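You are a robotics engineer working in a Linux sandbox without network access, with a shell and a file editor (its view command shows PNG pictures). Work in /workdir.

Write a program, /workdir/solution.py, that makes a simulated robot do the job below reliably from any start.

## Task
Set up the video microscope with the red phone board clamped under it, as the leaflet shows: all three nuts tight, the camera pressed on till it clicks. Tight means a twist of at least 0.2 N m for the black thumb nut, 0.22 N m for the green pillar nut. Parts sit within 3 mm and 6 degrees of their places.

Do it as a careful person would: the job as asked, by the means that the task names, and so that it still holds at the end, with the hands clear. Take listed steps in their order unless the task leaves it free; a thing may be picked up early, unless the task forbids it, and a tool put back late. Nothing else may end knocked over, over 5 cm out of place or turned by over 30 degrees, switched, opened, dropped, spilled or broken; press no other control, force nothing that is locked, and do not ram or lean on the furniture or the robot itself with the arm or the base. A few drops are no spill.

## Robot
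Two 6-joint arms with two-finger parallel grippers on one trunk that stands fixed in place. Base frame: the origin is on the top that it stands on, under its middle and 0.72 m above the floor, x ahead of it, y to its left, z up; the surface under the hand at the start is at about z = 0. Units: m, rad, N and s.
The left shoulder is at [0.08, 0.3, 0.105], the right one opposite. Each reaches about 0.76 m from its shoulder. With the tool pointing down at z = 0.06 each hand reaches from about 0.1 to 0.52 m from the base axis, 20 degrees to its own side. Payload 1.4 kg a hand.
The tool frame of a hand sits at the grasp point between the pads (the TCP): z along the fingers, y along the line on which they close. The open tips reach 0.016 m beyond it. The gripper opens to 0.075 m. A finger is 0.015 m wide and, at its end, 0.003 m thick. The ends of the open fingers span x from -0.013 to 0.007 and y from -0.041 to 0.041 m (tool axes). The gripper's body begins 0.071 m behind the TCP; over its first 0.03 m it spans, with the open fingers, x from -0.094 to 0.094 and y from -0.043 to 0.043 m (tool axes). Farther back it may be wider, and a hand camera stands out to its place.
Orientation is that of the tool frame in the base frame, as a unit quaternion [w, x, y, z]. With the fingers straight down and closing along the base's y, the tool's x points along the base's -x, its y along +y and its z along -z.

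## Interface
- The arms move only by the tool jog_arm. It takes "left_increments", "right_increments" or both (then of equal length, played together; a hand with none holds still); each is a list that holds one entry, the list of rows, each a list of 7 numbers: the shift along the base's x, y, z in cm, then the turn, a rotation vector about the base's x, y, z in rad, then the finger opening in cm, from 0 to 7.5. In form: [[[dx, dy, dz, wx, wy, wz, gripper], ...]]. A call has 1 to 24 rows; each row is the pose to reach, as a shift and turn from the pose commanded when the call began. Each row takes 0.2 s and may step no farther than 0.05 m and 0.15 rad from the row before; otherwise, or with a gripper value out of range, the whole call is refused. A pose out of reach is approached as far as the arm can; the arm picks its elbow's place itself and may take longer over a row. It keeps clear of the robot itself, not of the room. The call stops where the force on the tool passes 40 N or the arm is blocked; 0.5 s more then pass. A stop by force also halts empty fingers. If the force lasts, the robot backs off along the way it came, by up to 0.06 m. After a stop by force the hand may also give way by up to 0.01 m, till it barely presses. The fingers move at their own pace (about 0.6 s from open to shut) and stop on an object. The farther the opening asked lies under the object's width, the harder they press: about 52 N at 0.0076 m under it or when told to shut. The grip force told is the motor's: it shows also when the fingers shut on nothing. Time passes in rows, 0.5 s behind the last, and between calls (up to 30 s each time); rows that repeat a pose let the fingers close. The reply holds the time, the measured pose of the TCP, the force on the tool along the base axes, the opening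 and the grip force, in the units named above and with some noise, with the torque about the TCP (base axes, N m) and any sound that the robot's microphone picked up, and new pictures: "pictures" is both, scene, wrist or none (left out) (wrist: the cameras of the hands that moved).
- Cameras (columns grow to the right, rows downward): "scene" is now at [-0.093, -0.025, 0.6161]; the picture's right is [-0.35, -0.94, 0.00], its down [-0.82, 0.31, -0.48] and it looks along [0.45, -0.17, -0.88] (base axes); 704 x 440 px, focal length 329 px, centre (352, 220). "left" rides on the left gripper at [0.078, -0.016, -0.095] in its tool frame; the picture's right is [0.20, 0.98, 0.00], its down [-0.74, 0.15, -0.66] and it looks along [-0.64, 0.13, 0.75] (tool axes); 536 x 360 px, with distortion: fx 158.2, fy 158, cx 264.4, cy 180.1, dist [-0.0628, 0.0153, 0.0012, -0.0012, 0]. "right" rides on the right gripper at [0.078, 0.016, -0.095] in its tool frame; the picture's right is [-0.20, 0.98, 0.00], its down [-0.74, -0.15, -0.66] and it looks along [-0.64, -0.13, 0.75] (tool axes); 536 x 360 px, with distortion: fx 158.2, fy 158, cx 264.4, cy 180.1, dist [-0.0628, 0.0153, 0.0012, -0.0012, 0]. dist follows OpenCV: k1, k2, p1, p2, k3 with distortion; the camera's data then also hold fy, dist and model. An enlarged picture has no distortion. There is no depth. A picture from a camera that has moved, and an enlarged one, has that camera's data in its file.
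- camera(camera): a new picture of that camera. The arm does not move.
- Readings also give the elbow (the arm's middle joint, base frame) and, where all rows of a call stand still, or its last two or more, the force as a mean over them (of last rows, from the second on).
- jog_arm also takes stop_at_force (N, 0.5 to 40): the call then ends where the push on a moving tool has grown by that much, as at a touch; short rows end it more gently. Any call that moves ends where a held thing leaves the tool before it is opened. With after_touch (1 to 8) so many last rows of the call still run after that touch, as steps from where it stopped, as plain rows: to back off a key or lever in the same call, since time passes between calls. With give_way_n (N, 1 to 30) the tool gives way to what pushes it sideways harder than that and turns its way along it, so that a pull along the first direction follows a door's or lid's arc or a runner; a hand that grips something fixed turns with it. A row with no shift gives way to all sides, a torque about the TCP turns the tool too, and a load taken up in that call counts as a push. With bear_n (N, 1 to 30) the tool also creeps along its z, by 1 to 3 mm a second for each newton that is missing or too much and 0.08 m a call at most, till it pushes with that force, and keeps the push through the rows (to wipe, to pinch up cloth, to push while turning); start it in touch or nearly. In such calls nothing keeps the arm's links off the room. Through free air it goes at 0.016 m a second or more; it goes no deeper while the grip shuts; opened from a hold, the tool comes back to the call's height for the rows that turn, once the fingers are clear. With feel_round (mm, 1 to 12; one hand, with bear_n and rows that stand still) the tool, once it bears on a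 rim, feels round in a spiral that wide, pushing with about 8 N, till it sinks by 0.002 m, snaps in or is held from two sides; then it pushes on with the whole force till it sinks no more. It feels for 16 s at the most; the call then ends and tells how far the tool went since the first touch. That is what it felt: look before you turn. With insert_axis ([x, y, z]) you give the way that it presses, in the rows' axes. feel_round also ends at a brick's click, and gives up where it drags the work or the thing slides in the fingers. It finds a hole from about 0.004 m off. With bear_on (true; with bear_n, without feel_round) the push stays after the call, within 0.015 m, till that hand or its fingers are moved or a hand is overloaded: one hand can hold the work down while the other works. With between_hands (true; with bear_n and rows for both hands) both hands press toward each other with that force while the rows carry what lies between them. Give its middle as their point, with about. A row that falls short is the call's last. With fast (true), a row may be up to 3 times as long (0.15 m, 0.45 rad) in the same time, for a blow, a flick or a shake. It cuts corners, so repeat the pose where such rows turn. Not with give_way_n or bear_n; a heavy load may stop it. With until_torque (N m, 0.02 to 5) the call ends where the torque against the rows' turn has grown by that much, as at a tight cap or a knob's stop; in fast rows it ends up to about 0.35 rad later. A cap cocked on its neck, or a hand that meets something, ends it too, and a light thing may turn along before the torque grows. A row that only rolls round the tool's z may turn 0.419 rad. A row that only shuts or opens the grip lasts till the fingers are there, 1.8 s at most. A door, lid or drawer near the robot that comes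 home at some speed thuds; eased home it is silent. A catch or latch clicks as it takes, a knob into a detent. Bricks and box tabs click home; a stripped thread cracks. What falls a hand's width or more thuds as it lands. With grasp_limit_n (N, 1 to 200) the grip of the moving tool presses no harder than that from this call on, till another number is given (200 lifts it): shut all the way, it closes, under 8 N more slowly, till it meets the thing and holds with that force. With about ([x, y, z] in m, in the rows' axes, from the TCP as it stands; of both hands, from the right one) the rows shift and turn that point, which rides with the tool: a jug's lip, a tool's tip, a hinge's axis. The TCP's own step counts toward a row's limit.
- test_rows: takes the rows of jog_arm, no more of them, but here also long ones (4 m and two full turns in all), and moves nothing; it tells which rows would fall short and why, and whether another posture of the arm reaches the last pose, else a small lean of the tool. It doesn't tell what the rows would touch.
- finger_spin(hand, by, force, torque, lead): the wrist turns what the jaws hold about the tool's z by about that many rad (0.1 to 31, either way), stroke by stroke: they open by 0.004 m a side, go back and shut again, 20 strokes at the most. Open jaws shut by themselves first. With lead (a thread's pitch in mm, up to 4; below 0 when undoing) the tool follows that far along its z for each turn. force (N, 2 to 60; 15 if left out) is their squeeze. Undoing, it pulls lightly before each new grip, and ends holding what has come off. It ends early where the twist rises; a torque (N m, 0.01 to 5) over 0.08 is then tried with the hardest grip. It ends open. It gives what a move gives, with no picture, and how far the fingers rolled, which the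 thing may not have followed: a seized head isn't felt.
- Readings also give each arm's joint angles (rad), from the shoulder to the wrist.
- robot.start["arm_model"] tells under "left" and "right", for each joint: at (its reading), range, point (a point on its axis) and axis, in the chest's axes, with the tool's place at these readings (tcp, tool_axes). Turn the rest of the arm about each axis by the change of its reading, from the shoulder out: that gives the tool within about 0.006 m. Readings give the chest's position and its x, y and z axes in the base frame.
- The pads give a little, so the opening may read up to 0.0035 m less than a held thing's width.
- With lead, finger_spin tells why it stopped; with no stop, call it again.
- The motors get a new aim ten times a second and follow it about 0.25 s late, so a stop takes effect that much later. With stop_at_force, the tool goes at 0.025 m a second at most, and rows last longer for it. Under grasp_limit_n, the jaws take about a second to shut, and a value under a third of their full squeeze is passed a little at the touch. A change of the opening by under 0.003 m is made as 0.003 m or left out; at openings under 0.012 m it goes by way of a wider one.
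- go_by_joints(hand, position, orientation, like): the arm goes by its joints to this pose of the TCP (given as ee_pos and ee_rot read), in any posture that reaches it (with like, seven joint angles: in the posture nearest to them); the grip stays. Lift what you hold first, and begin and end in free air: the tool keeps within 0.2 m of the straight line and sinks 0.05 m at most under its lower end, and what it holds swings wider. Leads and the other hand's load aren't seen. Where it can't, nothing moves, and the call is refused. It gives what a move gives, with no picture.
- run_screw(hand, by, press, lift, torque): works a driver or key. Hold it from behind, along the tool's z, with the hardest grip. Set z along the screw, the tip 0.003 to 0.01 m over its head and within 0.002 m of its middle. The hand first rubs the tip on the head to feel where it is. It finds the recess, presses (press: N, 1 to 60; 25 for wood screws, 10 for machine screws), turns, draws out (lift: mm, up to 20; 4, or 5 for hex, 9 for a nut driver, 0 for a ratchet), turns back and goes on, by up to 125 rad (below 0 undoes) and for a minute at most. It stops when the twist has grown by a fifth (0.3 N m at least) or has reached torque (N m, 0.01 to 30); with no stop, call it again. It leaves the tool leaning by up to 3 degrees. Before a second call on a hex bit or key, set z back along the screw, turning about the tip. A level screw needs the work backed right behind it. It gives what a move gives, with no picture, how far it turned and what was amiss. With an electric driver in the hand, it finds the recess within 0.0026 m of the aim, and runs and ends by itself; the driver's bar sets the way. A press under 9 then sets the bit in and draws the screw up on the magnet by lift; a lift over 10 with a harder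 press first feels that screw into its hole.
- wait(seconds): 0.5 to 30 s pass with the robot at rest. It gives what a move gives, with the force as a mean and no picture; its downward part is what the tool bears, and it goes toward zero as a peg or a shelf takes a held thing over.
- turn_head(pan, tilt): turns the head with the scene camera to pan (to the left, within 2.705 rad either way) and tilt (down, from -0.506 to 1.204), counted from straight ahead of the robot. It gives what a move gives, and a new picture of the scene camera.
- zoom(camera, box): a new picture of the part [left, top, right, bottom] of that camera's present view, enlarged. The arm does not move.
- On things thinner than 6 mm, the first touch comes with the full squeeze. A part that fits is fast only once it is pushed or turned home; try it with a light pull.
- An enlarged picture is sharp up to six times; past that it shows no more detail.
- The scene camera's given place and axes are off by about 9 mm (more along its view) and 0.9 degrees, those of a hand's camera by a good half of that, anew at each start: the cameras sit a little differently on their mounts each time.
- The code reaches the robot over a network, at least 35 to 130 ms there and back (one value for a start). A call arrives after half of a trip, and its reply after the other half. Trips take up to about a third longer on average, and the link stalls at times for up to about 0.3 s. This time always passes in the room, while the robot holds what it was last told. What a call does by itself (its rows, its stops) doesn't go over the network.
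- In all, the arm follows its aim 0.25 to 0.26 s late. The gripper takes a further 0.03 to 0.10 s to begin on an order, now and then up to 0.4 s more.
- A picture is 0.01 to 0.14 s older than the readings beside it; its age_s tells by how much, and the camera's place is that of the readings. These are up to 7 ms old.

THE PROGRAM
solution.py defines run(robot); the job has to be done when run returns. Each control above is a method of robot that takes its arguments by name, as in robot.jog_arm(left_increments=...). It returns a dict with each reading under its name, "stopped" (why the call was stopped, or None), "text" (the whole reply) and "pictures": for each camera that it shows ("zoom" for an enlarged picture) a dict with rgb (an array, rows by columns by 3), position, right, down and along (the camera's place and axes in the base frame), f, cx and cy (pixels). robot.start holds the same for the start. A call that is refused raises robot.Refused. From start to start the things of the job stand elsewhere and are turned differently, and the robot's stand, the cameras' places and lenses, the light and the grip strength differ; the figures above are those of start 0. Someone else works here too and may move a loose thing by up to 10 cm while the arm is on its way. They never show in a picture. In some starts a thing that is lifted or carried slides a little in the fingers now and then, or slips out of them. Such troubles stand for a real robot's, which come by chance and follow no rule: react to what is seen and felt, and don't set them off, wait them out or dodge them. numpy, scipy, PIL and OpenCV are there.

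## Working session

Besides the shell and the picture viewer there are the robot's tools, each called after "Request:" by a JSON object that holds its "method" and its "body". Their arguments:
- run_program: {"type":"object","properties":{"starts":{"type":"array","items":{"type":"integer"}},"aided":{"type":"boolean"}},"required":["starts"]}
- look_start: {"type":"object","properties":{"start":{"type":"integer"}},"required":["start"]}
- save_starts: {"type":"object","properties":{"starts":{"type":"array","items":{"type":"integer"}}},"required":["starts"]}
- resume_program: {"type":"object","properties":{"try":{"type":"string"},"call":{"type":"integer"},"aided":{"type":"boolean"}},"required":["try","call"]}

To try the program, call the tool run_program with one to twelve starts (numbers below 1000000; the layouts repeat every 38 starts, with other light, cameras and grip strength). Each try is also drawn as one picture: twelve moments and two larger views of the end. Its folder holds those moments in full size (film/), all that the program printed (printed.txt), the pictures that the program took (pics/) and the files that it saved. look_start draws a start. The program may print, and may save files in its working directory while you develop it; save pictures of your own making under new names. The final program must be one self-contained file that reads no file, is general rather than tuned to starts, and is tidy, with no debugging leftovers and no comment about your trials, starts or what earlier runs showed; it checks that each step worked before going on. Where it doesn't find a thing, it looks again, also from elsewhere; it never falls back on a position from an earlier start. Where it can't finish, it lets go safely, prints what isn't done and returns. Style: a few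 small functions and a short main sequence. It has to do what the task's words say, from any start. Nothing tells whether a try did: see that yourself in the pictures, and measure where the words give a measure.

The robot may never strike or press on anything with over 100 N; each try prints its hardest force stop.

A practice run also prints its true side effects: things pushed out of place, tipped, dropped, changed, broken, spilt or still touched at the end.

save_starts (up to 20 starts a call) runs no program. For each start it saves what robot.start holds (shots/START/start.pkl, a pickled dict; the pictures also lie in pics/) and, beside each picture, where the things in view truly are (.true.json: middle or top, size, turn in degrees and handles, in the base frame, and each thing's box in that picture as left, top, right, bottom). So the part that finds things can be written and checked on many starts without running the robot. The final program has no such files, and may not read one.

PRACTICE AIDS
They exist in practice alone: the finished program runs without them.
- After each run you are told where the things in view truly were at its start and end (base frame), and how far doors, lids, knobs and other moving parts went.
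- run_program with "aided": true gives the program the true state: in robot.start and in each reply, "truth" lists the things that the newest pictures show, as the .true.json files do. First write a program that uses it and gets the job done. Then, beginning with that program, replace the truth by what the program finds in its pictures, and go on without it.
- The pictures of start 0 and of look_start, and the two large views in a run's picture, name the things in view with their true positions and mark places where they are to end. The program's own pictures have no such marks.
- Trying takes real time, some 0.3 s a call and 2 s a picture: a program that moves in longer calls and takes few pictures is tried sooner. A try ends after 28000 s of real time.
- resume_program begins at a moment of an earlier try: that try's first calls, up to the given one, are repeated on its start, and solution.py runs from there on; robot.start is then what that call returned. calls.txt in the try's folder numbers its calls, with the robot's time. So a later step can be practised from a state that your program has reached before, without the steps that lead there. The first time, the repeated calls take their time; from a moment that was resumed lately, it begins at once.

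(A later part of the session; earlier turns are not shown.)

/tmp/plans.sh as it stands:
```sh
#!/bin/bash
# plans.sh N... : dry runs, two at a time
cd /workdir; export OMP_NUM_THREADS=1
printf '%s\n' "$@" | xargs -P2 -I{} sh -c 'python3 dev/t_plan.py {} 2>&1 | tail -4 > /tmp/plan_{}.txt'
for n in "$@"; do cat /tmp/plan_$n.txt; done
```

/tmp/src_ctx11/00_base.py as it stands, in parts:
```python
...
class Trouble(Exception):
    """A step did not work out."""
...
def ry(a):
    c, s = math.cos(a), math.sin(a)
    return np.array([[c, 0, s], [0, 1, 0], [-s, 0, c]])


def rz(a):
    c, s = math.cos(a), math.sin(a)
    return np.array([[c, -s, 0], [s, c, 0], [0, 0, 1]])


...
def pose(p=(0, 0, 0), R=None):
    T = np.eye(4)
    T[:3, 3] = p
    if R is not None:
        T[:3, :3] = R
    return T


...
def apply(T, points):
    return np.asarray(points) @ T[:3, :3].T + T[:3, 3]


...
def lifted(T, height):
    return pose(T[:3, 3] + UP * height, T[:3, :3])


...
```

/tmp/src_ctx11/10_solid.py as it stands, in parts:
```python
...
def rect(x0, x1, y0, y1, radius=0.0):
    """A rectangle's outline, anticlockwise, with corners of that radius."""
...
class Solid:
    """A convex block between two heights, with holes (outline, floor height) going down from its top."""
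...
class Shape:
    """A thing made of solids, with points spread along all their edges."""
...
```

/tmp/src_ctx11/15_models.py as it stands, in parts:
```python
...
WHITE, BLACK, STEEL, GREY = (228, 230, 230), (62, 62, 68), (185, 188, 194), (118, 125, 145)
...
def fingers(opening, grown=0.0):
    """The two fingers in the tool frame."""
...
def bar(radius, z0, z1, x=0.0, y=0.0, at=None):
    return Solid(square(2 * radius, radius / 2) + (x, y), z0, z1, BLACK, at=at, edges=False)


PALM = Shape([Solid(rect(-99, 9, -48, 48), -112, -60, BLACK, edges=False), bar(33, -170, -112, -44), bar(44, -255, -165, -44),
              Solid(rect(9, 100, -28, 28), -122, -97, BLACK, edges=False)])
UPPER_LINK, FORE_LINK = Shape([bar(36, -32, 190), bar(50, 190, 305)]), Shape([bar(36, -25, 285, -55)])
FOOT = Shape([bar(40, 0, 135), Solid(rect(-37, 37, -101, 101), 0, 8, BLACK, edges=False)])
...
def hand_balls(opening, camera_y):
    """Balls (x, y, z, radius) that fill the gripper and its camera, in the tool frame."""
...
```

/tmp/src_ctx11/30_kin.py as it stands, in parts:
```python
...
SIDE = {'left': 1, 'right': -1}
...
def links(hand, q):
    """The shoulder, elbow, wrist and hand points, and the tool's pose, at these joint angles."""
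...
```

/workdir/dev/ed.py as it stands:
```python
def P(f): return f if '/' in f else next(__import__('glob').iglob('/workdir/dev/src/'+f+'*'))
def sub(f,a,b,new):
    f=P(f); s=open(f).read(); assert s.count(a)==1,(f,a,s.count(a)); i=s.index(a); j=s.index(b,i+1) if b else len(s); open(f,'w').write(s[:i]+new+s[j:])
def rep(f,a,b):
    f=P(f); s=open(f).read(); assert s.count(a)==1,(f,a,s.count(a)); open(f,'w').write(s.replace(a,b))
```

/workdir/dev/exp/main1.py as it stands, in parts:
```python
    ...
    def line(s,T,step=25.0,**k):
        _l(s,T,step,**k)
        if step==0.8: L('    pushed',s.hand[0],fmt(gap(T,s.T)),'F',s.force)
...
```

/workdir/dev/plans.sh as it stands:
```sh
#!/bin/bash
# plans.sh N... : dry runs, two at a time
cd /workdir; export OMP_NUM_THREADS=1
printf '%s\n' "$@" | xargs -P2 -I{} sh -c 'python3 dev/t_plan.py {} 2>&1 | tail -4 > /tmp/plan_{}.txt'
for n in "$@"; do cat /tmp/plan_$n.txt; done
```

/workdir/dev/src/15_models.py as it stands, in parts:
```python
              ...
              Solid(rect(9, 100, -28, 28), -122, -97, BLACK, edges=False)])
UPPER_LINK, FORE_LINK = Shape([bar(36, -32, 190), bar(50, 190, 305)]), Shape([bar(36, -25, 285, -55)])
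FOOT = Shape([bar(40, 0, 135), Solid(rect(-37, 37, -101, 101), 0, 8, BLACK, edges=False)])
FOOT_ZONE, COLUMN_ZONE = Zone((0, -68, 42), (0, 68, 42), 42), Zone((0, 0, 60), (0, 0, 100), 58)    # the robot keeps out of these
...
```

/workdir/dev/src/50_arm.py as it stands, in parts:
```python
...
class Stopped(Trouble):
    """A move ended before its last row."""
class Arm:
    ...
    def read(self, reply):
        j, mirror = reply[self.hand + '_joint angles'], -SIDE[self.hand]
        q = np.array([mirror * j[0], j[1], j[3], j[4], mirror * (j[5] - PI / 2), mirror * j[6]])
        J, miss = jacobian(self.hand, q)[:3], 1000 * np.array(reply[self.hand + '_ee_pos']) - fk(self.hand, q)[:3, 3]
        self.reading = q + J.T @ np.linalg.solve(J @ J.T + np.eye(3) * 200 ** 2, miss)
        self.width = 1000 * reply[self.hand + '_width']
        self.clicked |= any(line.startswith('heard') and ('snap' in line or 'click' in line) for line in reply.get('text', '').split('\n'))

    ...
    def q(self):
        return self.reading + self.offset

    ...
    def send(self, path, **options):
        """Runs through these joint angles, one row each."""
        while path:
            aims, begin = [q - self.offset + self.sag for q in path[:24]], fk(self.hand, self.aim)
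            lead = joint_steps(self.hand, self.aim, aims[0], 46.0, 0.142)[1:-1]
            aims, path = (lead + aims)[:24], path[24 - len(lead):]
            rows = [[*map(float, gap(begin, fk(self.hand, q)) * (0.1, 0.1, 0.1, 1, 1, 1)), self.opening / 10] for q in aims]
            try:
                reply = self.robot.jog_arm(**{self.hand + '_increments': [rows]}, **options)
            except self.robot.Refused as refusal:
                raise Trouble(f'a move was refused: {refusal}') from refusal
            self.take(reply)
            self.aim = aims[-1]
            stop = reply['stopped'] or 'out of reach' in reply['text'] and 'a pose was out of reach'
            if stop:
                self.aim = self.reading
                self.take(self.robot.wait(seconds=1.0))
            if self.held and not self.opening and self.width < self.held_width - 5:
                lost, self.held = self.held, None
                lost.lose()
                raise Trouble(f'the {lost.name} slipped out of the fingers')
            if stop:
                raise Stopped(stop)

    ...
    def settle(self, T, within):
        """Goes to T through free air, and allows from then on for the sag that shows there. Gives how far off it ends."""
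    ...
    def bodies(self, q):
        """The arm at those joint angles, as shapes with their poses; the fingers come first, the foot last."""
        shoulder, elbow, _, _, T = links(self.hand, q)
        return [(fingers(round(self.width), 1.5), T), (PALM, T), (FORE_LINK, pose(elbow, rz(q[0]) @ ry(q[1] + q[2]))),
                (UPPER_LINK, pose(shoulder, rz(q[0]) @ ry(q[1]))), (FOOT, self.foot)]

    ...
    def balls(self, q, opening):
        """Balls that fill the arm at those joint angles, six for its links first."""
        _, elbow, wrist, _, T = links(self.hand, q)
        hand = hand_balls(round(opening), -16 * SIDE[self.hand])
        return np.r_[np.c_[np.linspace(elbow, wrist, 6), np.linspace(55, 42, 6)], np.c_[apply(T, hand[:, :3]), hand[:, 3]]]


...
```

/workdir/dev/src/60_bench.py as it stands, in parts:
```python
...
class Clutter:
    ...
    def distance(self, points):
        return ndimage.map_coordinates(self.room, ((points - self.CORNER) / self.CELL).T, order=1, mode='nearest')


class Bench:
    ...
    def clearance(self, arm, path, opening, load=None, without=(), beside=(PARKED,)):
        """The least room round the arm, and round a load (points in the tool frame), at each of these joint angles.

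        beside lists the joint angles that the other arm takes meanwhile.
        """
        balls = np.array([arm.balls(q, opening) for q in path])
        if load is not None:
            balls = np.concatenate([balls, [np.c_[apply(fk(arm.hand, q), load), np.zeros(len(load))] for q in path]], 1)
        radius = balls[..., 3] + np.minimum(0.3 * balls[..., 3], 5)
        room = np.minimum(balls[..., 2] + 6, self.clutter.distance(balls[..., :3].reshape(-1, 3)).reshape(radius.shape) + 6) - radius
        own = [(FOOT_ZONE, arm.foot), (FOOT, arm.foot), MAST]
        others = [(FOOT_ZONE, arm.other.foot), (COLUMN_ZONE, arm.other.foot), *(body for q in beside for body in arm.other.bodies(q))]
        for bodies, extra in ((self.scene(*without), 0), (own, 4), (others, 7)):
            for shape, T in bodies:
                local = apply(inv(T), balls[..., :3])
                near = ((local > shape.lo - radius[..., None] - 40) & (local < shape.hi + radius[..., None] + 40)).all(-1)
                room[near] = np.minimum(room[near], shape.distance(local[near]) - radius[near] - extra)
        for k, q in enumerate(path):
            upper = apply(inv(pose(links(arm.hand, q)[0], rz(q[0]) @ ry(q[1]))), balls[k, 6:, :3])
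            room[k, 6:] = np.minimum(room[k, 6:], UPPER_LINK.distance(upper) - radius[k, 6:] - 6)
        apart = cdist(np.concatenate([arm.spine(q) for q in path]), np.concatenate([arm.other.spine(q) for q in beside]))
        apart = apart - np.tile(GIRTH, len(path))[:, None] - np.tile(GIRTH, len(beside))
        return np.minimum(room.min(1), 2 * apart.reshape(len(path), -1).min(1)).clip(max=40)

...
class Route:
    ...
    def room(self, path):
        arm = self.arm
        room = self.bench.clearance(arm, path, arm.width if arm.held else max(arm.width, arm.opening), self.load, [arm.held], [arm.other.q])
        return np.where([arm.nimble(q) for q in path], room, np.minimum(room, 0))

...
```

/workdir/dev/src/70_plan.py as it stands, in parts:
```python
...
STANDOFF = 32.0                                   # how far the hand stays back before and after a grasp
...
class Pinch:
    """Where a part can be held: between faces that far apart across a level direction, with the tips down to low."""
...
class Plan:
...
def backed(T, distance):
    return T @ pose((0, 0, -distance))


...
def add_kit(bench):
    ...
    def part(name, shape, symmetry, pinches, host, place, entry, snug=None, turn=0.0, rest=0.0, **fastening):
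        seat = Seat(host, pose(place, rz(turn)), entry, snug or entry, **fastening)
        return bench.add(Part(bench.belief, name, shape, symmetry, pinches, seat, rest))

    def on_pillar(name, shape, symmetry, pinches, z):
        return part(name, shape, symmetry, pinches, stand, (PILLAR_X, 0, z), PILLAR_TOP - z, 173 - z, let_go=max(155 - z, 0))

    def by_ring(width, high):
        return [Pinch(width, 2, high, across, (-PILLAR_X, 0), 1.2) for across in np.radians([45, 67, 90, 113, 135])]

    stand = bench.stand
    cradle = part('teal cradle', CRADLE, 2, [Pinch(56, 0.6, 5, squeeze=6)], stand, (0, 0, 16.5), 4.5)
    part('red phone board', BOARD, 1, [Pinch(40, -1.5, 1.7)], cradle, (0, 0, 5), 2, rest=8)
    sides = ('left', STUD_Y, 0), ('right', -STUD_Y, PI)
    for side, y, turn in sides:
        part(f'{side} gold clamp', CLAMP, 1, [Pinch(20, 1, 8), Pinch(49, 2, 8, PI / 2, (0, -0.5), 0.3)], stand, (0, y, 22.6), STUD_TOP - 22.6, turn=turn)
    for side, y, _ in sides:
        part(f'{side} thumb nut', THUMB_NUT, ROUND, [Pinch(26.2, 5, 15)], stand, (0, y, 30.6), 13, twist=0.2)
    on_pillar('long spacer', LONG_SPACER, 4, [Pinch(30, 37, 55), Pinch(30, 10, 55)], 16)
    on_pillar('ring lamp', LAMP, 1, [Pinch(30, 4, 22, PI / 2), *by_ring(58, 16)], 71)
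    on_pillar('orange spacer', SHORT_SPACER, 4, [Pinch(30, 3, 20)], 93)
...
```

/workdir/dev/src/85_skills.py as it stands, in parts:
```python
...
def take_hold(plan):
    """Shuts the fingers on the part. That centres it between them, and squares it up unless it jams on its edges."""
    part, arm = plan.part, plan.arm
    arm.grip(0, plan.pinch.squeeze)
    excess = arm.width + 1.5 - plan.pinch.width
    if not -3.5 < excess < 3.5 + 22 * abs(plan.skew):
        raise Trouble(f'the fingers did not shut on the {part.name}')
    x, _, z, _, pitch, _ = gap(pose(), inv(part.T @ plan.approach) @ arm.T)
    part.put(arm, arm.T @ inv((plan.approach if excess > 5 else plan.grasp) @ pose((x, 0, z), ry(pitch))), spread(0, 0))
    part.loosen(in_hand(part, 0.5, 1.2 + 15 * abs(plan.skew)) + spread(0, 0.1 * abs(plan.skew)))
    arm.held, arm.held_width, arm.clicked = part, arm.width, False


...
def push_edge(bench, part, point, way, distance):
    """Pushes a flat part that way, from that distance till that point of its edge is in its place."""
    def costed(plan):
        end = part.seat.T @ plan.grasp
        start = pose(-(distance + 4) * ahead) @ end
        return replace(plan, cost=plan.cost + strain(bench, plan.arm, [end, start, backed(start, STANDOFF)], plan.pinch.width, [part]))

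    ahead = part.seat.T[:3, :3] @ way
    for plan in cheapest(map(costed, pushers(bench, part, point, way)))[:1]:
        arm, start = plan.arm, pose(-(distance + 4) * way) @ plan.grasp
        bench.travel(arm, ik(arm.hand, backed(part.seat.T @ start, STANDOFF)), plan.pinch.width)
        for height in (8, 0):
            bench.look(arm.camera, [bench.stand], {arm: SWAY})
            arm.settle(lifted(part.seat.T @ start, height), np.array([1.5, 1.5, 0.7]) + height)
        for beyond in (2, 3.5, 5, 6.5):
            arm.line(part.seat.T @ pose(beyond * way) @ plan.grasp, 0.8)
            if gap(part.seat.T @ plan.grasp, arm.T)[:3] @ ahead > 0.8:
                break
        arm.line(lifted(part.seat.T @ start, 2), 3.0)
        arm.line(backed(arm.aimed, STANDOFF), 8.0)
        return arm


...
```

```bash
cd /workdir; sed -n '/===== teal/,/in hand/p' runs/043_start1/dbg.txt | head -34 | cut -c1-200; cat dev/sum.py
```

```text
[55 92s] ===== teal cradle right pinch 0 tilt 20s14 drop 0 sweep 0 cost 1.8 STOPOVER [150.  50.] from [ 452. -399.    0.] cpu 3
[57 116s] MOVED teal board cradle [ 462. -466.    4.] [0.0, 0.007]
[58 116s] FAR #36 r teal cradle 0.01/270 -> 0.76/230 (9.9 -62.6 3.6 | -1.1 2.0 3.2)
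[58 116s] see#36 r teal cradle: ok sc 0.76 n 230 moved (9.9 -62.6 3.6 | -1.1 2.0 3.2) sd (15.3 14.6 8.1 | 1.4 1.9 11.6) px/mm 2.9
[58 116s] TROUBLE the teal cradle is not where it was; trying again in ['fetch', 'make_sure']
[58 116s] ===== teal cradle right pinch 0 tilt 20 drop 0 sweep 0 cost 1.5  from [ 473. -447.    0.] cpu 0
[60 121s]   grip (69,) width 69.1 squeeze 0.1
[62 123s] FAR #37 r teal cradle 0.69/356 -> 0.88/367 (-10.3 -13.6 2.5 | -0.3 -0.1 -1.6)
[62 123s] see#37 r teal cradle: ok sc 0.88 n 367 moved (-10.3 -13.6 2.5 | -0.3 -0.1 -1.6) sd (15.5 15.7 8.5 | 1.5 1.9 11.7) px/mm 3.0
[62 123s] TROUBLE the teal cradle is not where it was; trying again in ['fetch', 'make_sure']
[62 123s] ===== teal cradle right pinch 0 tilt 10 drop 0 sweep 0 cost 2.0  from [ 465. -456.    0.] cpu 0
[64 126s] see#38 r teal cradle: ok sc 0.86 n 352 moved (-0.9 -1.7 0.7 | -0.2 0.1 -0.2) sd (2.9 2.9 2.3 | 0.5 0.6 1.3) px/mm 2.6
[65 128s]   settle r 1 calls, miss (-0.3 0.1 -0.2 | 0.1 0.1 -0.2) F [-1.6  0.1 -1.3] sag 
[66 128s] see#39 r teal cradle: ok sc 0.86 n 340 moved (-0.8 -1.6 0.4 | -0.0 -0.1 -0.3) sd (1.3 1.5 0.8 | 0.3 0.3 1.2) px/mm 2.7
[67 131s]   settle r 1 calls, miss (-0.6 0.4 -0.2 | -0.0 0.2 -0.1) F [-1.8  0.6 -0.1] sag 
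[68 134s]   grip (0, 6) width 54.4 squeeze 8.4
[70 136s] see#40 r teal cradle: ok sc 0.80 n 349 moved (0.7 -0.1 -0.9 | 0.3 -0.8 0.3) sd (0.8 0.2 1.0 | 0.4 1.1 0.4) px/mm 2.8
[71 136s] see#41 s teal cradle: ok sc 0.73 n 142 moved (-1.7 -3.3 -0.2 | -0.0 0.6 -0.0) sd (2.0 2.8 1.3 | 0.4 0.4 0.7) px/mm 2.5
[71 136s] in hand (-0.3 -0.0 1.3 | -0.2 -0.8 -0.2)
[234 391s] ===== teal cradle right pinch 0 tilt -10 drop 0 sweep 0 cost 1.8  from [ 280. -377.   15.] cpu 0
[237 399s] see#136 r teal cradle: ok sc 0.86 n 316 moved (-1.7 3.2 4.7 | 2.5 1.2 0.5) sd (3.4 3.1 2.1 | 0.7 0.8 1.3) px/mm 2.4
[238 402s]   settle r 1 calls, miss (-0.3 0.2 -0.1 | 0.2 0.2 -0.0) F [ 0.2 -0.6  0.4] sag 
[239 402s] see#137 r teal cradle: ok sc 0.74 n 308 moved (-0.9 1.1 0.9 | 0.8 -0.0 -0.1) sd (1.3 1.3 0.8 | 0.4 0.6 1.2) px/mm 2.4
[242 409s]   settle r 3 calls, miss (-0.5 -0.2 0.0 | 0.0 -0.0 0.0) F [-0.5 -0.2 -0.4] sag [-1. -2.  2. -1.  1. -1.]
[243 412s]   grip (0, 6) width 54.4 squeeze 9.2
[245 414s] see#138 r teal cradle: ok sc 0.71 n 216 moved (0.5 1.0 -1.7 | -2.5 -0.7 -0.1) sd (0.2 0.7 1.0 | 1.1 0.4 0.4) px/mm 2.5
[246 414s] see#139 s teal cradle: ok sc 0.76 n 451 moved (-2.6 8.2 -0.8 | 2.6 1.5 -1.3) sd (3.6 3.8 1.1 | 0.5 0.6 1.5) px/mm 2.9
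[246 414s] in hand (0.6 0.3 2.1 | -0.5 -2.6 -0.0)
[272 434s] ===== teal cradle right pinch 0 tilt 0 drop 0 sweep 0 cost 1.3  from [ 279. -379.   17.] cpu 0
[275 443s]   grip (69,) width 69.3 squeeze 0.1
[277 445s] see#170 r teal cradle: ok sc 0.87 n 331 moved (1.2 -1.0 -0.3 | -0.4 -0.2 0.2) sd (3.3 2.7 1.9 | 0.6 0.7 1.3) px/mm 2.5
[278 448s]   settle r 1 calls, miss (-0.4 0.8 0.1 | 0.0 0.1 0.1) F [1.1 0.1 0. ] sag 
[279 448s] see#171 r teal cradle: ok sc 0.90 n 374 moved (-0.7 0.4 0.2 | 0.5 -0.0 -0.1) sd (1.4 1.3 0.8 | 0.3 0.4 1.2) px/mm 2.5
[280 450s]   settle r 1 calls, miss (0.2 0.4 -0.3 | 0.1 0.2 0.1) F [ 0.1  1.5 -0.6] sag 
"""sum.py [RUNNUMBER] [starts...] : compact summary of a batch"""
import sys,glob,re,os
n=sys.argv[1] if len(sys.argv)>1 else sorted(glob.glob('/workdir/runs/*_start*'))[-1].split('/')[-1][:3]
for d in sorted(glob.glob(f'/workdir/runs/{int(n):03d}_start*'),key=lambda d:int(d.split('start')[-1])):
    if sys.argv[2:] and d.split('start')[-1] not in sys.argv[2:]: continue
    if not os.path.exists(d+'/dbg.txt'): print(d,'no log'); continue
    out=[]; taps=0; t0=0
    short=lambda s:next((k for k in ('cradle','board','clamp','thumb','green','washer','long','orange','lamp','focus','bracket','lens','camera','monitor') if k in s),s)[:5]
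    for l in open(d+'/dbg.txt'):
        m=re.match(r'\[(\d+) (\d+)s\] +(.*)',l)
        if not m:
            if out and out[-1].startswith('FAILED'): out[-1]='FAILED '+l.strip()[:150] if l.strip() else out[-1]
            continue
        c,t,s=int(m[1]),int(m[2]),m[3]
        if s.startswith('====='):
            g=re.match(r'===== (.*) (left|right) pinch (\d+) tilt (\S+) drop (\d+) sweep (\d+) cost ([\d.]+) (\S*)',s)
            out.append(f"\n  {short(g[1])}@{c} {g[2][0]}{g[3]}t{g[4]}"+(f'd{g[5]}' if g[5]!='0' else '')+(' '+g[8][:4] if g[8] not in('','from') else '')); taps=0; t0=t
        elif s.startswith('WIGGLE'): taps+=1
        elif s.startswith(('TAMP','ROCK')): out.append(s[:4].lower())
        elif s.startswith('SLIDE') and float(s.split()[-1])>8: out.append('fell'+s.split()[-1])
        elif s.startswith('RESULT'):
            g=re.match(r'RESULT .* (True|False) \((\S+) (\S+) (\S+) \| (\S+) (\S+) (\S+)\)(.*)',s); ok=g[1]=='True'
            big=max(abs(float(g[k])) for k in (2,3,4))>1.2
            out.append(('ok' if ok else 'BAD')+(f' taps{taps}' if taps>1 else '')+(f' ({g[2]} {g[3]} {g[4]})' if big or not ok else '')+(g[8] if not ok else ''))
        elif s.startswith('TROUBLE'): out.append(f'!{c} '+s[8:].replace('; trying again','').replace("'",'')[:130])
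        elif s.startswith('FAR'): out.append('far'+s.split()[1]+s.split()[2]+s[s.index('('):s.index('|')]+')')
        elif s.startswith('MOVED') and t0 and ('board' not in s or 'phone' in s): out.append('moved:'+short(s))
        elif s.startswith('TEXT') and 'heard' in s and 'snap' not in s: out.append(f'heard{c}:'+re.search(r'heard:? *([^\']*)',s)[1][:20])
        elif s.startswith(('MISSING','STAND','SEARCH','FOUND','DONE','SKIP')) and s!='MISSING []': out.append(s[:70]+(f' {t}s' if s[0]=='D' else ''))
        elif s.startswith('FAILED'): out.append('FAILED')
    strip=lambda o:re.sub(r'^!\d+','',o)
    out=[o for k,o in enumerate(out) if o.startswith(('\n','ok','BAD')) or strip(o) not in map(strip,out[max(k-(12 if o.startswith('moved') else 2),0):k])]
    text=' '.join(out)
    text=re.sub(r'\n  (\w+)@\d+ (\S+) ok(?= *(\n|$))',r' |\1 \2',text)
    print(d.split('/')[-1],text)
```

```bash
cd /workdir; cat dev/src/20_vision* dev/src/25_search*
```

```text
# ---------------------------------------------------------------- fitting models to pictures

def told_pose(picture):
    """Where the robot says that the picture was taken from."""
    return pose(1000 * np.array(picture['position']), rot(rotvec(np.array([picture['right'], picture['down'], picture['along']]).T)))


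class View:
    """An undistorted picture and the pose T of its camera."""

    def __init__(self, picture, T=None):
        self.f, self.centre = picture['f'], np.array([picture['cx'], picture['cy']]) - 0.5
        self.told = told_pose(picture)
        self.T = self.told if T is None else T
        self.rgb, self.size = picture['rgb'], np.array(picture['rgb'].shape[1::-1])

    def project(self, points):
        v = (points - self.T[:3, 3]) @ self.T[:3, :3]
        return self.f * v[..., :2] / np.maximum(v[..., 2:], 1e-3) + self.centre

    def rays(self, pixels):
        v = (np.asarray(pixels, float) - self.centre) / self.f
        return unit(np.concatenate([v, np.ones_like(v[..., :1])], -1)) @ self.T[:3, :3].T

    def on_level(self, pixels, z):
        rays = self.rays(pixels)
        return self.T[:3, 3] + rays * (z - self.T[2, 3]) / np.minimum(rays[..., 2:], -1e-3)

    def scale(self, point):
        """Pixels per mm at that point."""
        return self.f / max((point - self.T[:3, 3]) @ self.T[:3, 2], 20.0)

    def inside(self, pixels, margin=3):
        return ((pixels > margin) & (pixels < self.size - 1 - margin)).all(-1)

    def colours(self, pixels, blur=0.7):
        """The blurred picture's colours at a table of pixels."""
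        at = np.clip(pixels, 0, self.size - 1)
        lo, hi = np.maximum(at.min((0, 1)) - 3 * blur - 2, 0).astype(int), (at.max((0, 1)) + 3 * blur + 3).astype(int)
        crop = cv2.GaussianBlur(self.rgb[lo[1]:hi[1], lo[0]:hi[0]].astype(np.float32), (0, 0), blur)
        return cv2.remap(crop, (at - lo).astype(np.float32), None, cv2.INTER_LINEAR, borderMode=cv2.BORDER_REPLICATE)


class Edges:
    """Those edge points of a shape at pose T that the view should show, and the change of colour across each."""

    def __init__(self, view, shape, T, others=(), most=420):
        eye = apply(inv(T), view.T[:3, 3])
        sight = unit(shape.points - eye)
        front1, front2 = dots(sight, shape.n1) < 0, dots(sight, shape.n2) < 0
        outline = front1 != front2
        shadowed = (shape.points[:, 2] < 0.2) & (T[2, 3] < 9.5) & (T[2, 2] > 0.9) & ~shape.metal      # the foot of what rests
        mirroring = dots(sight + 0.35 * shape.decal, shape.decal) > 0                                 # a decal seen from far aside
        rows = np.flatnonzero(~shadowed & ~mirroring & (outline | (front1 & (dots(shape.n1, shape.n2) < 0.85))))
        rows = rows[view.inside(view.project(apply(T, shape.points[rows])), 4)]
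        seen = view.f * np.linalg.norm(np.cross(shape.along[rows], sight[rows]), axis=1) / np.linalg.norm(shape.points[rows] - eye, axis=1)
        reach = np.cumsum(shape.length[rows] * seen)
        rows = rows[np.diff(reach // max(3.0, reach.max(initial=0) / (2 * most)), prepend=0) > 0]
        both = shape.n1[rows] + shape.n2[rows]
        grazed = unit(np.cross(shape.along[rows], sight[rows]))
        grazed = np.where(outline[rows, None], grazed * np.sign(dots(grazed, both))[:, None], unit(both))
        rounding = shape.fillet[rows, None] * (grazed - both / (1 + dots(shape.n1[rows], shape.n2[rows]))[:, None])
        sharp = apply(T, shape.points[rows])
        pixels = view.project(sharp)
        tangent = unit(view.project(sharp + 0.1 * shape.along[rows] @ T[:3, :3].T) - pixels)
        normal = tangent[:, ::-1] * (1, -1)
        rays = view.rays(np.concatenate([pixels, pixels + 1.6 * normal, pixels - 1.6 * normal]))
        depth, colour, owner = (a.reshape(3, len(rows), *a.shape[1:]) for a in cast([(shape, T), *others], view.T[:3, 3], rays))
        distance = np.linalg.norm(sharp - view.T[:3, 3], axis=1)
        hidden = (depth[0] < distance - 0.6) | ((owner[1:] > 0) & (depth[1:] < distance - 3)).any(0)
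        change = colour[1] - colour[2]
        metal = (shape.metal & outline)[rows]
        plain = metal | (np.linalg.norm(change, axis=1) > 0.16 * colour[1:].mean((0, 2)) + 8)
        keep = ~hidden & plain & (owner[1:] == 0).any(0)
        self.view, self.rows, self.normal, self.change = view, rows[keep], normal[keep], change[keep]
        self.local, self.outward, self.metal = (shape.points[rows] + rounding)[keep], grazed[keep], metal[keep]

    def match(self, steps):
        """How far these steps of colour across the edges go the expected way; round what shines any way will do."""
        along = np.maximum(dots(steps, unit(self.change)[:, None]), 0)
        return np.where(self.metal[:, None], np.linalg.norm(steps, axis=2), along)

    def jacobian(self, T):
        """Pixels of the points, and how they shift across their edges as T is moved and as the shape swells."""
        view, points = self.view, apply(T, self.local)
        v = (points - view.T[:3, 3]) @ view.T[:3, :3]
        slope = np.c_[self.normal, -dots(self.normal, v[:, :2]) / v[:, 2]] * view.f / v[:, 2:] @ view.T[:3, :3].T
        return view.project(points), np.c_[slope, np.cross(points - T[:3, 3], slope), dots(slope @ T[:3, :3], self.outward)]

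    def response(self, pixels, half, blur):
        """How much the picture looks like the expected edge at pixels (points x places x 2); may exceed 1."""
        across = half * self.normal[:, None]
        a, b = self.view.colours(pixels + across, blur), self.view.colours(pixels - across, blur)
        return self.match(a - b) ** 2 / (np.linalg.norm(a - b, axis=2) + 1e-3) / (6 + 0.075 * (a + b).mean(2))

    def peaks(self, T, reach):
        """Offsets across each edge at which the picture has an edge like it, and their weights."""
        pixels, _ = self.jacobian(T)
        steps = np.arange(-reach, reach + 1.0)
        line = pixels[:, None] + steps[None, :, None] * self.normal[:, None]
        sideways = (self.normal[:, ::-1] * (1.5, -1.5))[:, None]
        profile = sum(np.split(self.view.colours(np.concatenate([line - sideways, line, line + sideways])), 3)) / 3
        slope = profile[:, 2:] - profile[:, :-2]
        along = self.match(slope)
        left, mid, right = along[:, :-2], along[:, 1:-1], along[:, 2:]
        strength = mid ** 2 / (np.linalg.norm(slope[:, 1:-1], axis=2) + 1e-3) / (5 + 0.1 * profile[:, 2:-2].mean(2))
        weight = np.where((mid >= left) & (mid > right), strength ** 2 / (1 + strength ** 2), 0)
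        offset = steps[2:-2] + np.clip((right - left) / (2 * (2 * mid - left - right) + 1e-6), -0.5, 0.5)
        best = np.argsort(-weight, axis=1)[:, :5]
        return pixels, np.take_along_axis(offset, best, 1), np.take_along_axis(weight, best, 1)


@dataclass
class Fit:
    T: np.ndarray
    score: float = 0.0                                      # share of the expected edges that were found
    count: int = 0                                          # edge points in sight
    middle: np.ndarray = None                               # where those lie
    info: np.ndarray = None                                 # inverse covariance from the picture
    pull: np.ndarray = None                                 # info times the move that the picture alone asks for


def search_near(view, shape, T, cov, others):
    """The best pose on a grid over what cov allows round T, and the grid's step in pixels."""
    edges = Edges(view, shape, T, others, most=45)
    if len(edges.local) < 6:
        return T, 0.0
    root = np.linalg.cholesky(cov)
    _, sizes, ways = np.linalg.svd(edges.jacobian(T)[1][:, :6] @ root / math.sqrt(len(edges.local)), full_matrices=False)
    step = 2.5
    while np.prod(2 * np.round(3.2 * sizes / step) + 1) > 4000:
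        step *= 1.2
    grid = np.meshgrid(*[np.arange(-n, n + 1) * step / max(size, 1e-6) for size in sizes for n in [round(3.2 * size / step)]])
    grid = np.stack(grid, -1).reshape(-1, 6)
    moves, points = grid @ ways @ root.T, apply(T, edges.local)[:, None]
    response = edges.response(view.project(points + moves[:, :3] + np.cross(moves[:, 3:], points - T[:3, 3])), 0.7 * step, round(step) / 2)
    best = np.argmax((response ** 2 / (1 + response ** 2)).mean(0) - 0.006 * dots(grid, grid))
    return moved(T, moves[best]), step


def refine(view, shape, T, prior, cov, others=(), reaches=(10, 5)):
    """Moves T till the shape's edges lie on those of the picture; prior and cov tell what was known before.

    The shape may swell or shrink a little, since blur and glare make things look larger or smaller.
    """
    stiffness, swell = np.pad(np.linalg.inv(cov), (0, 1)), 0.0
    for reach in reaches:
        edges = Edges(view, shape, T, others)
        if len(edges.local) < 6:
            return Fit(T)
        (_, offset, weight), J, move = edges.peaks(T, reach + 2), edges.jacobian(T)[1], np.r_[np.zeros(6), swell]
        scale = view.scale(apply(T, edges.local.mean(0)))
        noise = (0.3 ** 2 + (0.08 * scale) ** 2) * max(1, len(J) / 25)
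        firmness = np.r_[np.zeros(6), 1 / (0.2 ** 2 + (0.3 / scale) ** 2)]
        for sigma in np.geomspace(max(reach / 2.5, 1.2), 0.9, 7):
            miss = offset - (J @ move)[:, None]
            like = weight * np.exp(-0.5 * (miss / sigma) ** 2)
            share = like / (like.sum(1, keepdims=True) + 0.12) / (noise * sigma)
            info, pull = (J.T * share.sum(1)) @ J + np.diag(firmness), J.T @ (share * miss).sum(1) - firmness * move
            step = np.linalg.solve(info + stiffness, pull + stiffness @ (np.r_[gap(T, prior), 0] - move))
            move += step
        T, swell = moved(T, move[:6]), move[6]
    support = np.minimum((weight * np.exp(-0.5 * (miss / 1.3) ** 2)).max(1) / 0.6, 1)
    drop_swell = np.c_[np.eye(6), -info[:6, 6] / info[6, 6]]
    return Fit(T, float(support.mean()), len(support), apply(T, edges.local.mean(0)), drop_swell @ info[:, :6], drop_swell @ (pull - info @ step))

def locate(view, shape, T, cov, others):
    """Fits the shape to the picture, wherever cov allows it to be round T."""
    start, step = search_near(view, shape, T, cov, others)
    return refine(view, shape, start, T, cov, others, (round(2 * step) + 2, 5))


# ---------------------------------------------------------------- finding things by colour and outline

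def tones(rgb):
    """Colours as two ratios and a brightness, all logarithmic."""
    v = np.log(np.asarray(rgb, np.float32) + 15)
    return np.stack([v[..., 0] - v[..., 1], v[..., 2] - v[..., 1], v.max(-1)], -1)


def likeness(seen, expected):
    """How well tones agree, from 0 to 1; shade and shine change a colour's depth more than its hue."""
    d, depth = seen - expected, np.hypot(expected[..., 0], expected[..., 1])
    width = 0.085 + 0.07 * (expected[..., 2] < 4.35)
    deeper = dots(d[..., :2], unit(expected[..., :2])) ** 2
    hue = (dots(d[..., :2], d[..., :2]) - deeper) / (width + 0.17 * depth) ** 2
    return np.exp(-0.5 * (hue + deeper / (width + 0.36 * depth) ** 2 + (d[..., 2] / 0.5) ** 2))


def is_mat(seen):
    d = seen - tones(TABLE_COLOUR)
    return (np.hypot(d[..., 0], d[..., 1]) < 0.075) & (d[..., 2] > -0.9) & (d[..., 2] < 0.4)


TABLE_GRID = np.array([(x, y, 0.0) for x in range(-60, 760, 20) for y in range(-900, 700, 20)])


class Survey:
    """A wide view of the table, and which of its pixels show the bare mat, the robot, or a thing already found."""

    def __init__(self, camera, view, robot_bodies):
        self.camera, self.view, self.bodies = camera, view, robot_bodies
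        self.robot = np.zeros(view.rgb.shape[:2], bool)
        for shape, T in robot_bodies:
            for solid in shape.solids:
                self.robot |= self.outline(solid, T, 3)
        colours = self.lookup(view.rgb, view.project(TABLE_GRID[view.inside(view.project(TABLE_GRID))]))
        mat = TABLE_COLOUR
        for width in (0.09, 0.06, 0.04):
            alike = colours[np.hypot(*(tones(colours) - tones(mat))[:, :2].T) < width]
            mat = np.median(alike, axis=0) if len(alike) else mat
        self.rgb = cv2.transform(cv2.GaussianBlur(view.rgb, (0, 0), 1.0), np.diag(TABLE_COLOUR / mat))
        self.mat = np.concatenate([is_mat(tones(rows)) for rows in np.array_split(self.rgb, 12)])
        self.explained, self.covered = self.robot.copy(), np.zeros_like(self.robot)

    def outline(self, solid, T, margin):
        mask, corners = np.zeros(self.robot.shape, np.uint8), apply(T, solid.corners)
        corners = corners[(corners - self.view.T[:3, 3]) @ self.view.T[:3, 2] > 15]
        if len(corners):
            hull = cv2.convexHull(np.clip(self.view.project(corners), -20000, 20000).astype(np.int32))
            cv2.fillConvexPoly(mask, hull, 1)
            cv2.polylines(mask, [hull], True, 1, int(2 * margin * self.view.scale(corners.mean(0))) + 1)
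        return mask > 0

    def explain(self, shape, T):
        for solid in shape.solids:
            mask = self.outline(solid, T, 4)
            self.covered |= mask
            self.explained[mask] |= likeness(tones(self.rgb[mask]), tones(0.85 * solid.colour)) > 0.1

    def lookup(self, image, pixels):
        at = np.clip(np.round(pixels).astype(int), 0, self.view.size - 1)
        return image[at[..., 1], at[..., 0]]

    def blots(self):
        """Places on the table and areas of the patches that show neither the mat nor anything known."""
        odd = cv2.morphologyEx(np.uint8(~(self.mat | self.covered | self.robot)), cv2.MORPH_OPEN, np.ones((5, 5)))
        _, _, stats, centres = cv2.connectedComponentsWithStats(odd)
        places = self.view.on_level(centres[1:], 5.0)
        return places, stats[1:, cv2.CC_STAT_AREA] / np.array([self.view.scale(place) for place in places]) ** 2

    def candidates(self, shape, lie, turns, most):
        """Places where the shape's colours fill the space over its footprint and the mat lies round it, the likeliest first."""
        middle, floor, cells = apply(lie, shape.middle), apply(lie, shape.corners)[:, 2].min(), int(1.3 * shape.radius / 3) + 4
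        patch = np.stack(np.meshgrid(*[3.0 * np.arange(-cells, cells + 1)] * 2, [-3000]), -1).reshape(-1, 3)
        depth = cast([(shape, lie)], middle + 3000 * UP, unit(patch))[0].reshape(2 * cells + 1, -1)
        footprint = np.isfinite(depth)
        height = np.median(middle[2] - floor + 3000 - depth[footprint])
        grid = np.stack(np.meshgrid(np.arange(-80, 800, 3.0), np.arange(-950, 750, 3.0), floor), -1)[:, :, 0]
        colours = {tuple(solid.colour) for solid in shape.solids if solid.radius > 0.3 * shape.radius} - {BRIGHT}
        like, mat, sighted = np.ones(grid.shape[:2], np.float32), np.zeros(grid.shape[:2], np.float32), False
        for share in (0.2, 0.5, 0.85) if height > 12 else (0.7,):
            pixels = self.view.project(grid + UP * share * height)
            seen, bare = tones(self.lookup(self.rgb, pixels)), self.lookup(self.mat, pixels)
            known = ~self.lookup(self.explained, pixels) & self.view.inside(pixels)
            alike = np.max([likeness(seen, tones(0.85 * np.array(colour))) for colour in colours], 0)
            like = np.where(known, np.minimum(like, ndimage.grey_closing(2 * alike * ~bare, 3)), like)
            mat, sighted = np.maximum(mat, np.where(known, bare, 0.4)), sighted | known
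        away = 3 * ndimage.distance_transform_edt(~footprint) - 0.2 * height
        strength = np.zeros(like.shape)
        for turn in turns:
            inner, rim = (ndimage.rotate(mask / mask.sum(), -math.degrees(turn), reshape=False, order=1) for mask in (footprint, (away > 2) & (away < 11)))
            filled, unseen = cv2.filter2D(like * sighted, -1, inner), cv2.filter2D(np.float32(~sighted), -1, inner)
            filled += np.minimum(0.4 * unseen, filled) - 0.7 * cv2.filter2D(like * sighted, -1, rim)
            strength = np.maximum(strength, filled * np.minimum(1.6 * cv2.filter2D(mat, -1, rim), 1))
        peaks = (strength == ndimage.maximum_filter(strength, int(shape.radius / 3) + 3)) & (strength > max(0.05, 0.3 * strength.max()))
        return grid[peaks][np.argsort(-strength[peaks])[:most]]

    def agreement(self, shape, T, shifts):
        """How much the picture looks like the shape at T, for each of these level shifts."""
        view, middle = self.view, apply(T, shape.middle)
        corners, rim = view.project(apply(T, shape.corners)), 5 * view.scale(middle)
        lo, hi = corners.min(0) - rim, corners.max(0) + rim
        step = math.sqrt(np.prod(hi - lo) / 400)
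        pixels = np.stack(np.meshgrid(np.arange(lo[0], hi[0], step), np.arange(lo[1], hi[1], step)), -1)
        _, colour, owner = cast([(shape, T)], view.T[:3, 3], view.rays(pixels.reshape(-1, 2)))
        inside = (owner == 0).reshape(pixels.shape[:2])
        distance, nearest = ndimage.distance_transform_edt(~inside, return_indices=True)
        used = distance <= max(rim / step, 1)
        expected, inside = tones(colour).reshape(*inside.shape, 3)[nearest[0], nearest[1]][used], inside[used]
        at = pixels[used] + (view.project(middle + shifts) - view.project(middle))[:, None]
        like = likeness(tones(self.lookup(self.rgb, at)), expected) * ~self.lookup(self.mat, at)
        like = np.where(self.lookup(self.explained, at) | ~view.inside(at, 0), 0.25, like)
        return like[:, inside].mean(1) - 0.7 * like[:, ~inside].mean(1)

    def find(self, thing, lie, others):
        """The best fit of a thing that lies so, turned any way, with its merit. What has fallen may lie aslant or on top of something."""
        shape, symmetry, aslant = thing.shape, thing.symmetry if lie[2, 2] > 0.7 else 1, 0.012 + 0.09 * thing.dropped
        reach = np.linspace(-1, 1, 9) * max(0.22 * shape.radius, 6)
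        shifts = np.array([(x, y, 0) for x in reach for y in reach])
        turns = np.arange(0, 2 * PI / symmetry - 0.01, min(11 / shape.radius, 0.26))
        guesses = []
        for place in self.candidates(shape, lie, turns, 6):
            for turn in turns:
                T = pose(R=rz(turn)) @ lie
                T[:2, 3] += (place - apply(T, shape.middle))[:2]
                agreement = self.agreement(shape, T, shifts)
                guesses.append((agreement.max(), pose(shifts[agreement.argmax()]) @ T))
        best, tried = (0.0, None), []
        for _, T in sorted(guesses, key=lambda guess: -guess[0]):
            if len(tried) < 6 and all(norm(gap(T, U) * (1, 1, 1, 0, 0, 30)) > 14 for U in tried):
                tried.append(T)
                T = pose(shifts[self.agreement(shape, T, shifts).argmax()]) @ T
                doubt = max(2.5, 0.04 * shape.radius)
                cov = spread((doubt, doubt, 2 + 6 * thing.dropped), (aslant, aslant, 0.07 if len(turns) > 1 else 0.001))
                fit = locate(self.view, shape, T, cov, others)
                merit = fit.score * self.agreement(shape, fit.T, np.zeros((1, 3)))[0] * (fit.count > 12)
                best = max(best, (merit, fit), key=lambda found: found[0])
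        return best
```

```bash
cd /workdir; cp -r dev/src /tmp/src_ctx12; cat > /tmp/e.py <<'E'
exec(open('/workdir/dev/ed.py').read())
rep('15',"UPPER_LINK, FORE_LINK = Shape([bar(36, -32, 190), bar(50, 190, 305)]), Shape([bar(36, -25, 285, -55)])",
"""UPPER_LINK, FORE_LINK = Shape([bar(36, -32, 190), bar(50, 190, 305)]), Shape([bar(36, -25, 285, -55)])
WRIST_MOTOR = Shape([Solid(rect(-96, -30, -33, 33), -48, 33, BLACK, edges=False)])""")
rep('50',"""        shoulder, elbow, _, _, T = links(self.hand, q)
        return [(fingers(round(self.width), 1.5), T), (PALM, T), (FORE_LINK, pose(elbow, rz(q[0]) @ ry(q[1] + q[2]))),
                (UPPER_LINK, pose(shoulder, rz(q[0]) @ ry(q[1]))), (FOOT, self.foot)]""",
"""        shoulder, elbow, _, root, T = links(self.hand, q)
        return [(fingers(round(self.width), 1.5), T), (PALM, T), (WRIST_MOTOR, pose(root, rz(q[0]) @ ry(q[1:4].sum()))),
                (FORE_LINK, pose(elbow, rz(q[0]) @ ry(q[1] + q[2]))), (UPPER_LINK, pose(shoulder, rz(q[0]) @ ry(q[1]))), (FOOT, self.foot)]""")
rep('50','''six for its links first."""
        _, elbow, wrist, _, T = links(self.hand, q)
        hand = hand_balls(round(opening), -16 * SIDE[self.hand])
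        return np.r_[np.c_[np.linspace(elbow, wrist, 6), np.linspace(55, 42, 6)], np.c_[apply(T, hand[:, :3]), hand[:, 3]]]''',
'''eight for its forearm and wrist first."""
        _, elbow, wrist, root, T = links(self.hand, q)
        hand, motor = hand_balls(round(opening), -16 * SIDE[self.hand]), pose(root, rz(q[0]) @ ry(q[1:4].sum()))
        centres = np.r_[np.linspace(elbow, wrist, 6), apply(motor, [(-69, 0, -2), (-64, 0, -20)]), apply(T, hand[:, :3])]
        return np.c_[centres, np.r_[np.linspace(55, 42, 6), 34, 34, hand[:, 3]]]''')
rep('60',"balls[k, 6:, :3])\n            room[k, 6:] = np.minimum(room[k, 6:], UPPER_LINK.distance(upper) - radius[k, 6:] - 6)",
"balls[k, 8:, :3])\n            room[k, 8:] = np.minimum(room[k, 8:], UPPER_LINK.distance(upper) - radius[k, 8:] - 6)")
rep('50',"""            stop = reply['stopped'] or 'out of reach' in reply['text'] and 'a pose was out of reach'
""","""            stop = reply['stopped'] or next((words for words in ('out of reach', 'leant on something') if words in reply['text']), None)
""")
rep('70',"Pinch(40, -1.5, 1.7)","Pinch(40, -3.2, 1.7)")
rep('85',"""        raise Trouble(f'the fingers did not shut on the {part.name}')""","""        part.dropped = True
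        raise Trouble(f'the fingers did not shut on the {part.name}')""")
rep('85',"""            arm.settle(lifted(part.seat.T @ start, height), np.array([1.5, 1.5, 0.7]) + height)
""","""            if arm.settle(lifted(part.seat.T @ start, height), np.array([1.5, 1.5, 0.7]) + height) > 5 + height:
                arm.line(backed(arm.T, STANDOFF), 8.0)
                return arm
""")
E
python3 /tmp/e.py; grep -n "balls(" dev/src/* | cut -c1-150; cat dev/t_plan.py
```

```text
dev/src/15_models.py:103:def hand_balls(opening, camera_y):
dev/src/50_arm.py:186:    def balls(self, q, opening):
dev/src/50_arm.py:189:        hand, motor = hand_balls(round(opening), -16 * SIDE[self.hand]), pose(root, rz(q[0]) @ ry(q[1:4].sum()))
dev/src/60_bench.py:155:        balls = np.array([arm.balls(q, opening) for q in path])
# offline kinematic dry run: t_plan.py N...  (views from runs/035_startN or the newest run of that start; cached in dev/cache)
import sys; ARGS=sys.argv[1:]; __name__='x'
exec(open('/workdir/dev/t_find.py').read())
def state(n):
    f=f'/workdir/dev/cache/{n}.z'
    if not os.path.exists(f):
        b,parts,truth=offline(os.path.dirname(sorted(glob.glob(f'runs/*_start{n}/views.pkl'))[-1])); survey_table(b); del b.head.mosaic
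        for p in parts:
            c=[T for k,T in truth if k==key_of(p)]
            if p.found and c:
                T=min(c,key=lambda T:norm(T[:3,3]-p.T[:3,3])); b.belief.observe(p.slope()[:2],np.eye(2)/2,(T[:2,3]-p.T[:2,3])/2)
        shift=np.zeros(3)
        import json
        for fn in glob.glob(f'/workdir/shots/{n}/pics/*.true.json'): truth+=[truth_pose(t) for t in json.load(open(fn))['things'] if t['name'] in TRUTH]
        for p in parts:
            c=[T for k,T in truth if k==key_of(p) and not any(q.found and key_of(q)==k and norm(q.T[:3,3]-T[:3,3])<35 for q in parts)]
            if not p.found and c: p.put(None,pose(shift)@c[0],spread(1,0.01)); p.found=p.mapped=True; mark(p,b.surveys)
        b.clutter=Clutter(b.surveys); b.robot=None
        for x in (*b.arms,b.head,*[a.camera for a in b.arms]): x.robot=None
        os.chdir('/tmp'); save('c',(b,b.stand,parts)); os.chdir('/workdir'); os.system(f'mv /tmp/ck_c_0.z {f}')
    r=Rob(); r.start=pickle.load(open('/workdir/shots/0/start.pkl','rb')); init=Clutter.__init__
    b,_,parts=restore(r,base64.b64encode(open(f,'rb').read())); Clutter.__init__=init
    for a in b.arms: a.reading=a.aim=PARKED.copy(); a.errors[:]=0
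    return b,parts
def dry():
    global screw_down,print,choose,check,tamp,wiggle
    def send(s,path,**k):
        for a,c in zip([s.target]+list(path),path):
            g=gap(fk(s.hand,a),fk(s.hand,c))
            if norm(g[:3])>50 or norm(g[3:])>0.15: OUT.append(f'!ROW({norm(g[:3]):.0f},{norm(g[3:]):.2f})')
        if len(path): s.reading=s.aim=path[-1]-s.offset
        D.rows+=len(path)+3; s.width=s.opening or s.width; s.clicked=True
    def grip(s,o,*a): s.opening=o; s.width=o or D.plan.pinch.width-1.5
    Arm.send,Arm.grip,Arm.settle=send,grip,_settle; Bench.look=lambda s,c,things,*a:things
    def screw_down(plan): plan.part.loose=False
    def print(*a): OUT.append('!'+str(a[0]).replace('; trying again','')[:60])
    _c=choose; _a=attend
    def att(b,pl):
        t=time.time(); _a(b,pl); o=pl.arm.other; w=o.camera.T[:3,3]-pl.part.seat.T[:3,3]-UP*pl.part.seat.entry
        if os.environ.get('ATT'): OUT.append('!parked' if np.abs(o.q-PARKED).max()<.1 else f'+{key_of(pl.part)[:3]} {norm(w):.0f}/{math.degrees(math.asin(unit(w)[2])):.0f} {time.time()-t:.0f}s')
    globals()['attend']=att
    def choose(b,p):
        t=time.time(); D.plan=pl=_c(b,p); t=time.time()-t; q=pl.part
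        OUT.append(('' if q is p else '+')+f"{key_of(q)[:4]} {pl.arm.hand[0]}{q.pinches.index(pl.pinch)}t{math.degrees(math.asin(-pl.grasp[2,0])):.0f}"+(f'k{math.degrees(pl.skew):.0f}' if pl.skew else '')+(f'd{pl.drop:.0f}' if pl.drop else '')+(f's{math.degrees(pl.sweep):.0f}' if 0<pl.sweep<1.2 else '')+(f' c{pl.cost:.1f}' if pl.cost>2.2 else '')+(' VIA' if pl.stopover is not None else '')+(f' [{t:.0f}s]' if t>25 else '')); return pl
    def check(b,pl): p=pl.part; p.put(p.seat.host,p.seat.T,spread(.3,.003)); p.seated=p.found=True
if ARGS:
    S=[(n,state(n)) for n in ARGS]; dry(); import builtins
    for n,(b,parts) in S:
        OUT=[]; t0=time.time(); D.rows=0
        for p in parts:
            try:
                if not p.found: OUT.append(key_of(p)+' unknown'); raise Trouble('')
                install(b,p)
            except (Trouble,Hopeless) as t: OUT.append('!!'+str(t)); p.put(p.seat.host,p.seat.T,spread(.3,.003)); p.seated=p.found=True; [setattr(a,'held',None) for a in b.arms]
        out=[o for k,o in enumerate(OUT) if o not in OUT[max(k-2,0):k]]
        builtins.print(n,b.stand.T[:2,3].round(),f'{math.degrees(yaw_of(b.stand.T)):.0f}deg {time.time()-t0:.0f}s rows {D.rows}:',', '.join(o for o in out if os.environ.get('ALL') or re.search(r'[!+[]|VIA| c|k-?\d|t-[3-9]|t70',o)),flush=True)
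```

```bash
cd /workdir; cat > /tmp/e.py <<'E'
exec(open('/workdir/dev/ed.py').read())
rep('50',"""            stop = reply['stopped'] or next((words for words in ('out of reach', 'leant on something') if words in reply['text']), None)
""","""            stop = reply['stopped'] or 'out of reach' in reply['text'] and 'a pose was out of reach'
""")
rep('50',"""            if stop:
                raise Stopped(stop)""","""            if stop or 'leant on' in reply['text']:
                raise Stopped(stop or 'the arm touched something')""")
E
python3 /tmp/e.py; time ATT= dev/plans.sh 0 1 2 3 4 5 6 7 2>&1 | cut -c1-420
```

```text
Still running in the background as job /tmp/bash_jobs.1000/e8ca89f501fe (pid 4010).
```

```bash
cat /tmp/bash_jobs.1000/e8ca89f501fe/stdout /tmp/bash_jobs.1000/e8ca89f501fe/stderr
```

```text
0 [277. -86.] 0deg 148s rows 6437: oran r0t-30, wash r0t0 VIA
1 [ 276. -384.] -0deg 105s rows 6761: crad r0t20k14 VIA, brac r0t0 VIA, moni r0t0 VIA
2 [ 279. -135.] -0deg 214s rows 6490: +moni r2t55 VIA, long l0t0 VIA
3 [276. -85.] 0deg 273s rows 6889: +came r0t10 VIA, thum l0t55 c2.7, focu r0t0 VIA, wash r0t-20 VIA, moni r0t50 VIA
4 [ 278. -136.] 0deg 243s rows 6528: +moni r3t40 VIA, oran l0t50k14 c3.2 VIA, brac r0t0 VIA, !there is no clear way for the arm
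5 [ 176. -184.] -0deg 117s rows 6575: clam l0t0 VIA, thum r0t40 VIA, oran r0t-20 VIA
6 [276. -86.] 0deg 281s rows 6866: !there is no clear way for the arm, clam l0t50k14 c2.3 VIA, thum l0t-40 VIA, focu r0t0 VIA, moni r0t50 VIA
7 [ 277. -184.] -0deg 83s rows 6150: brac r0t-30 c3.0, wash r0t-30, moni l1t70

real	13m43.749s
user	22m48.310s
sys	0m1.662s
```

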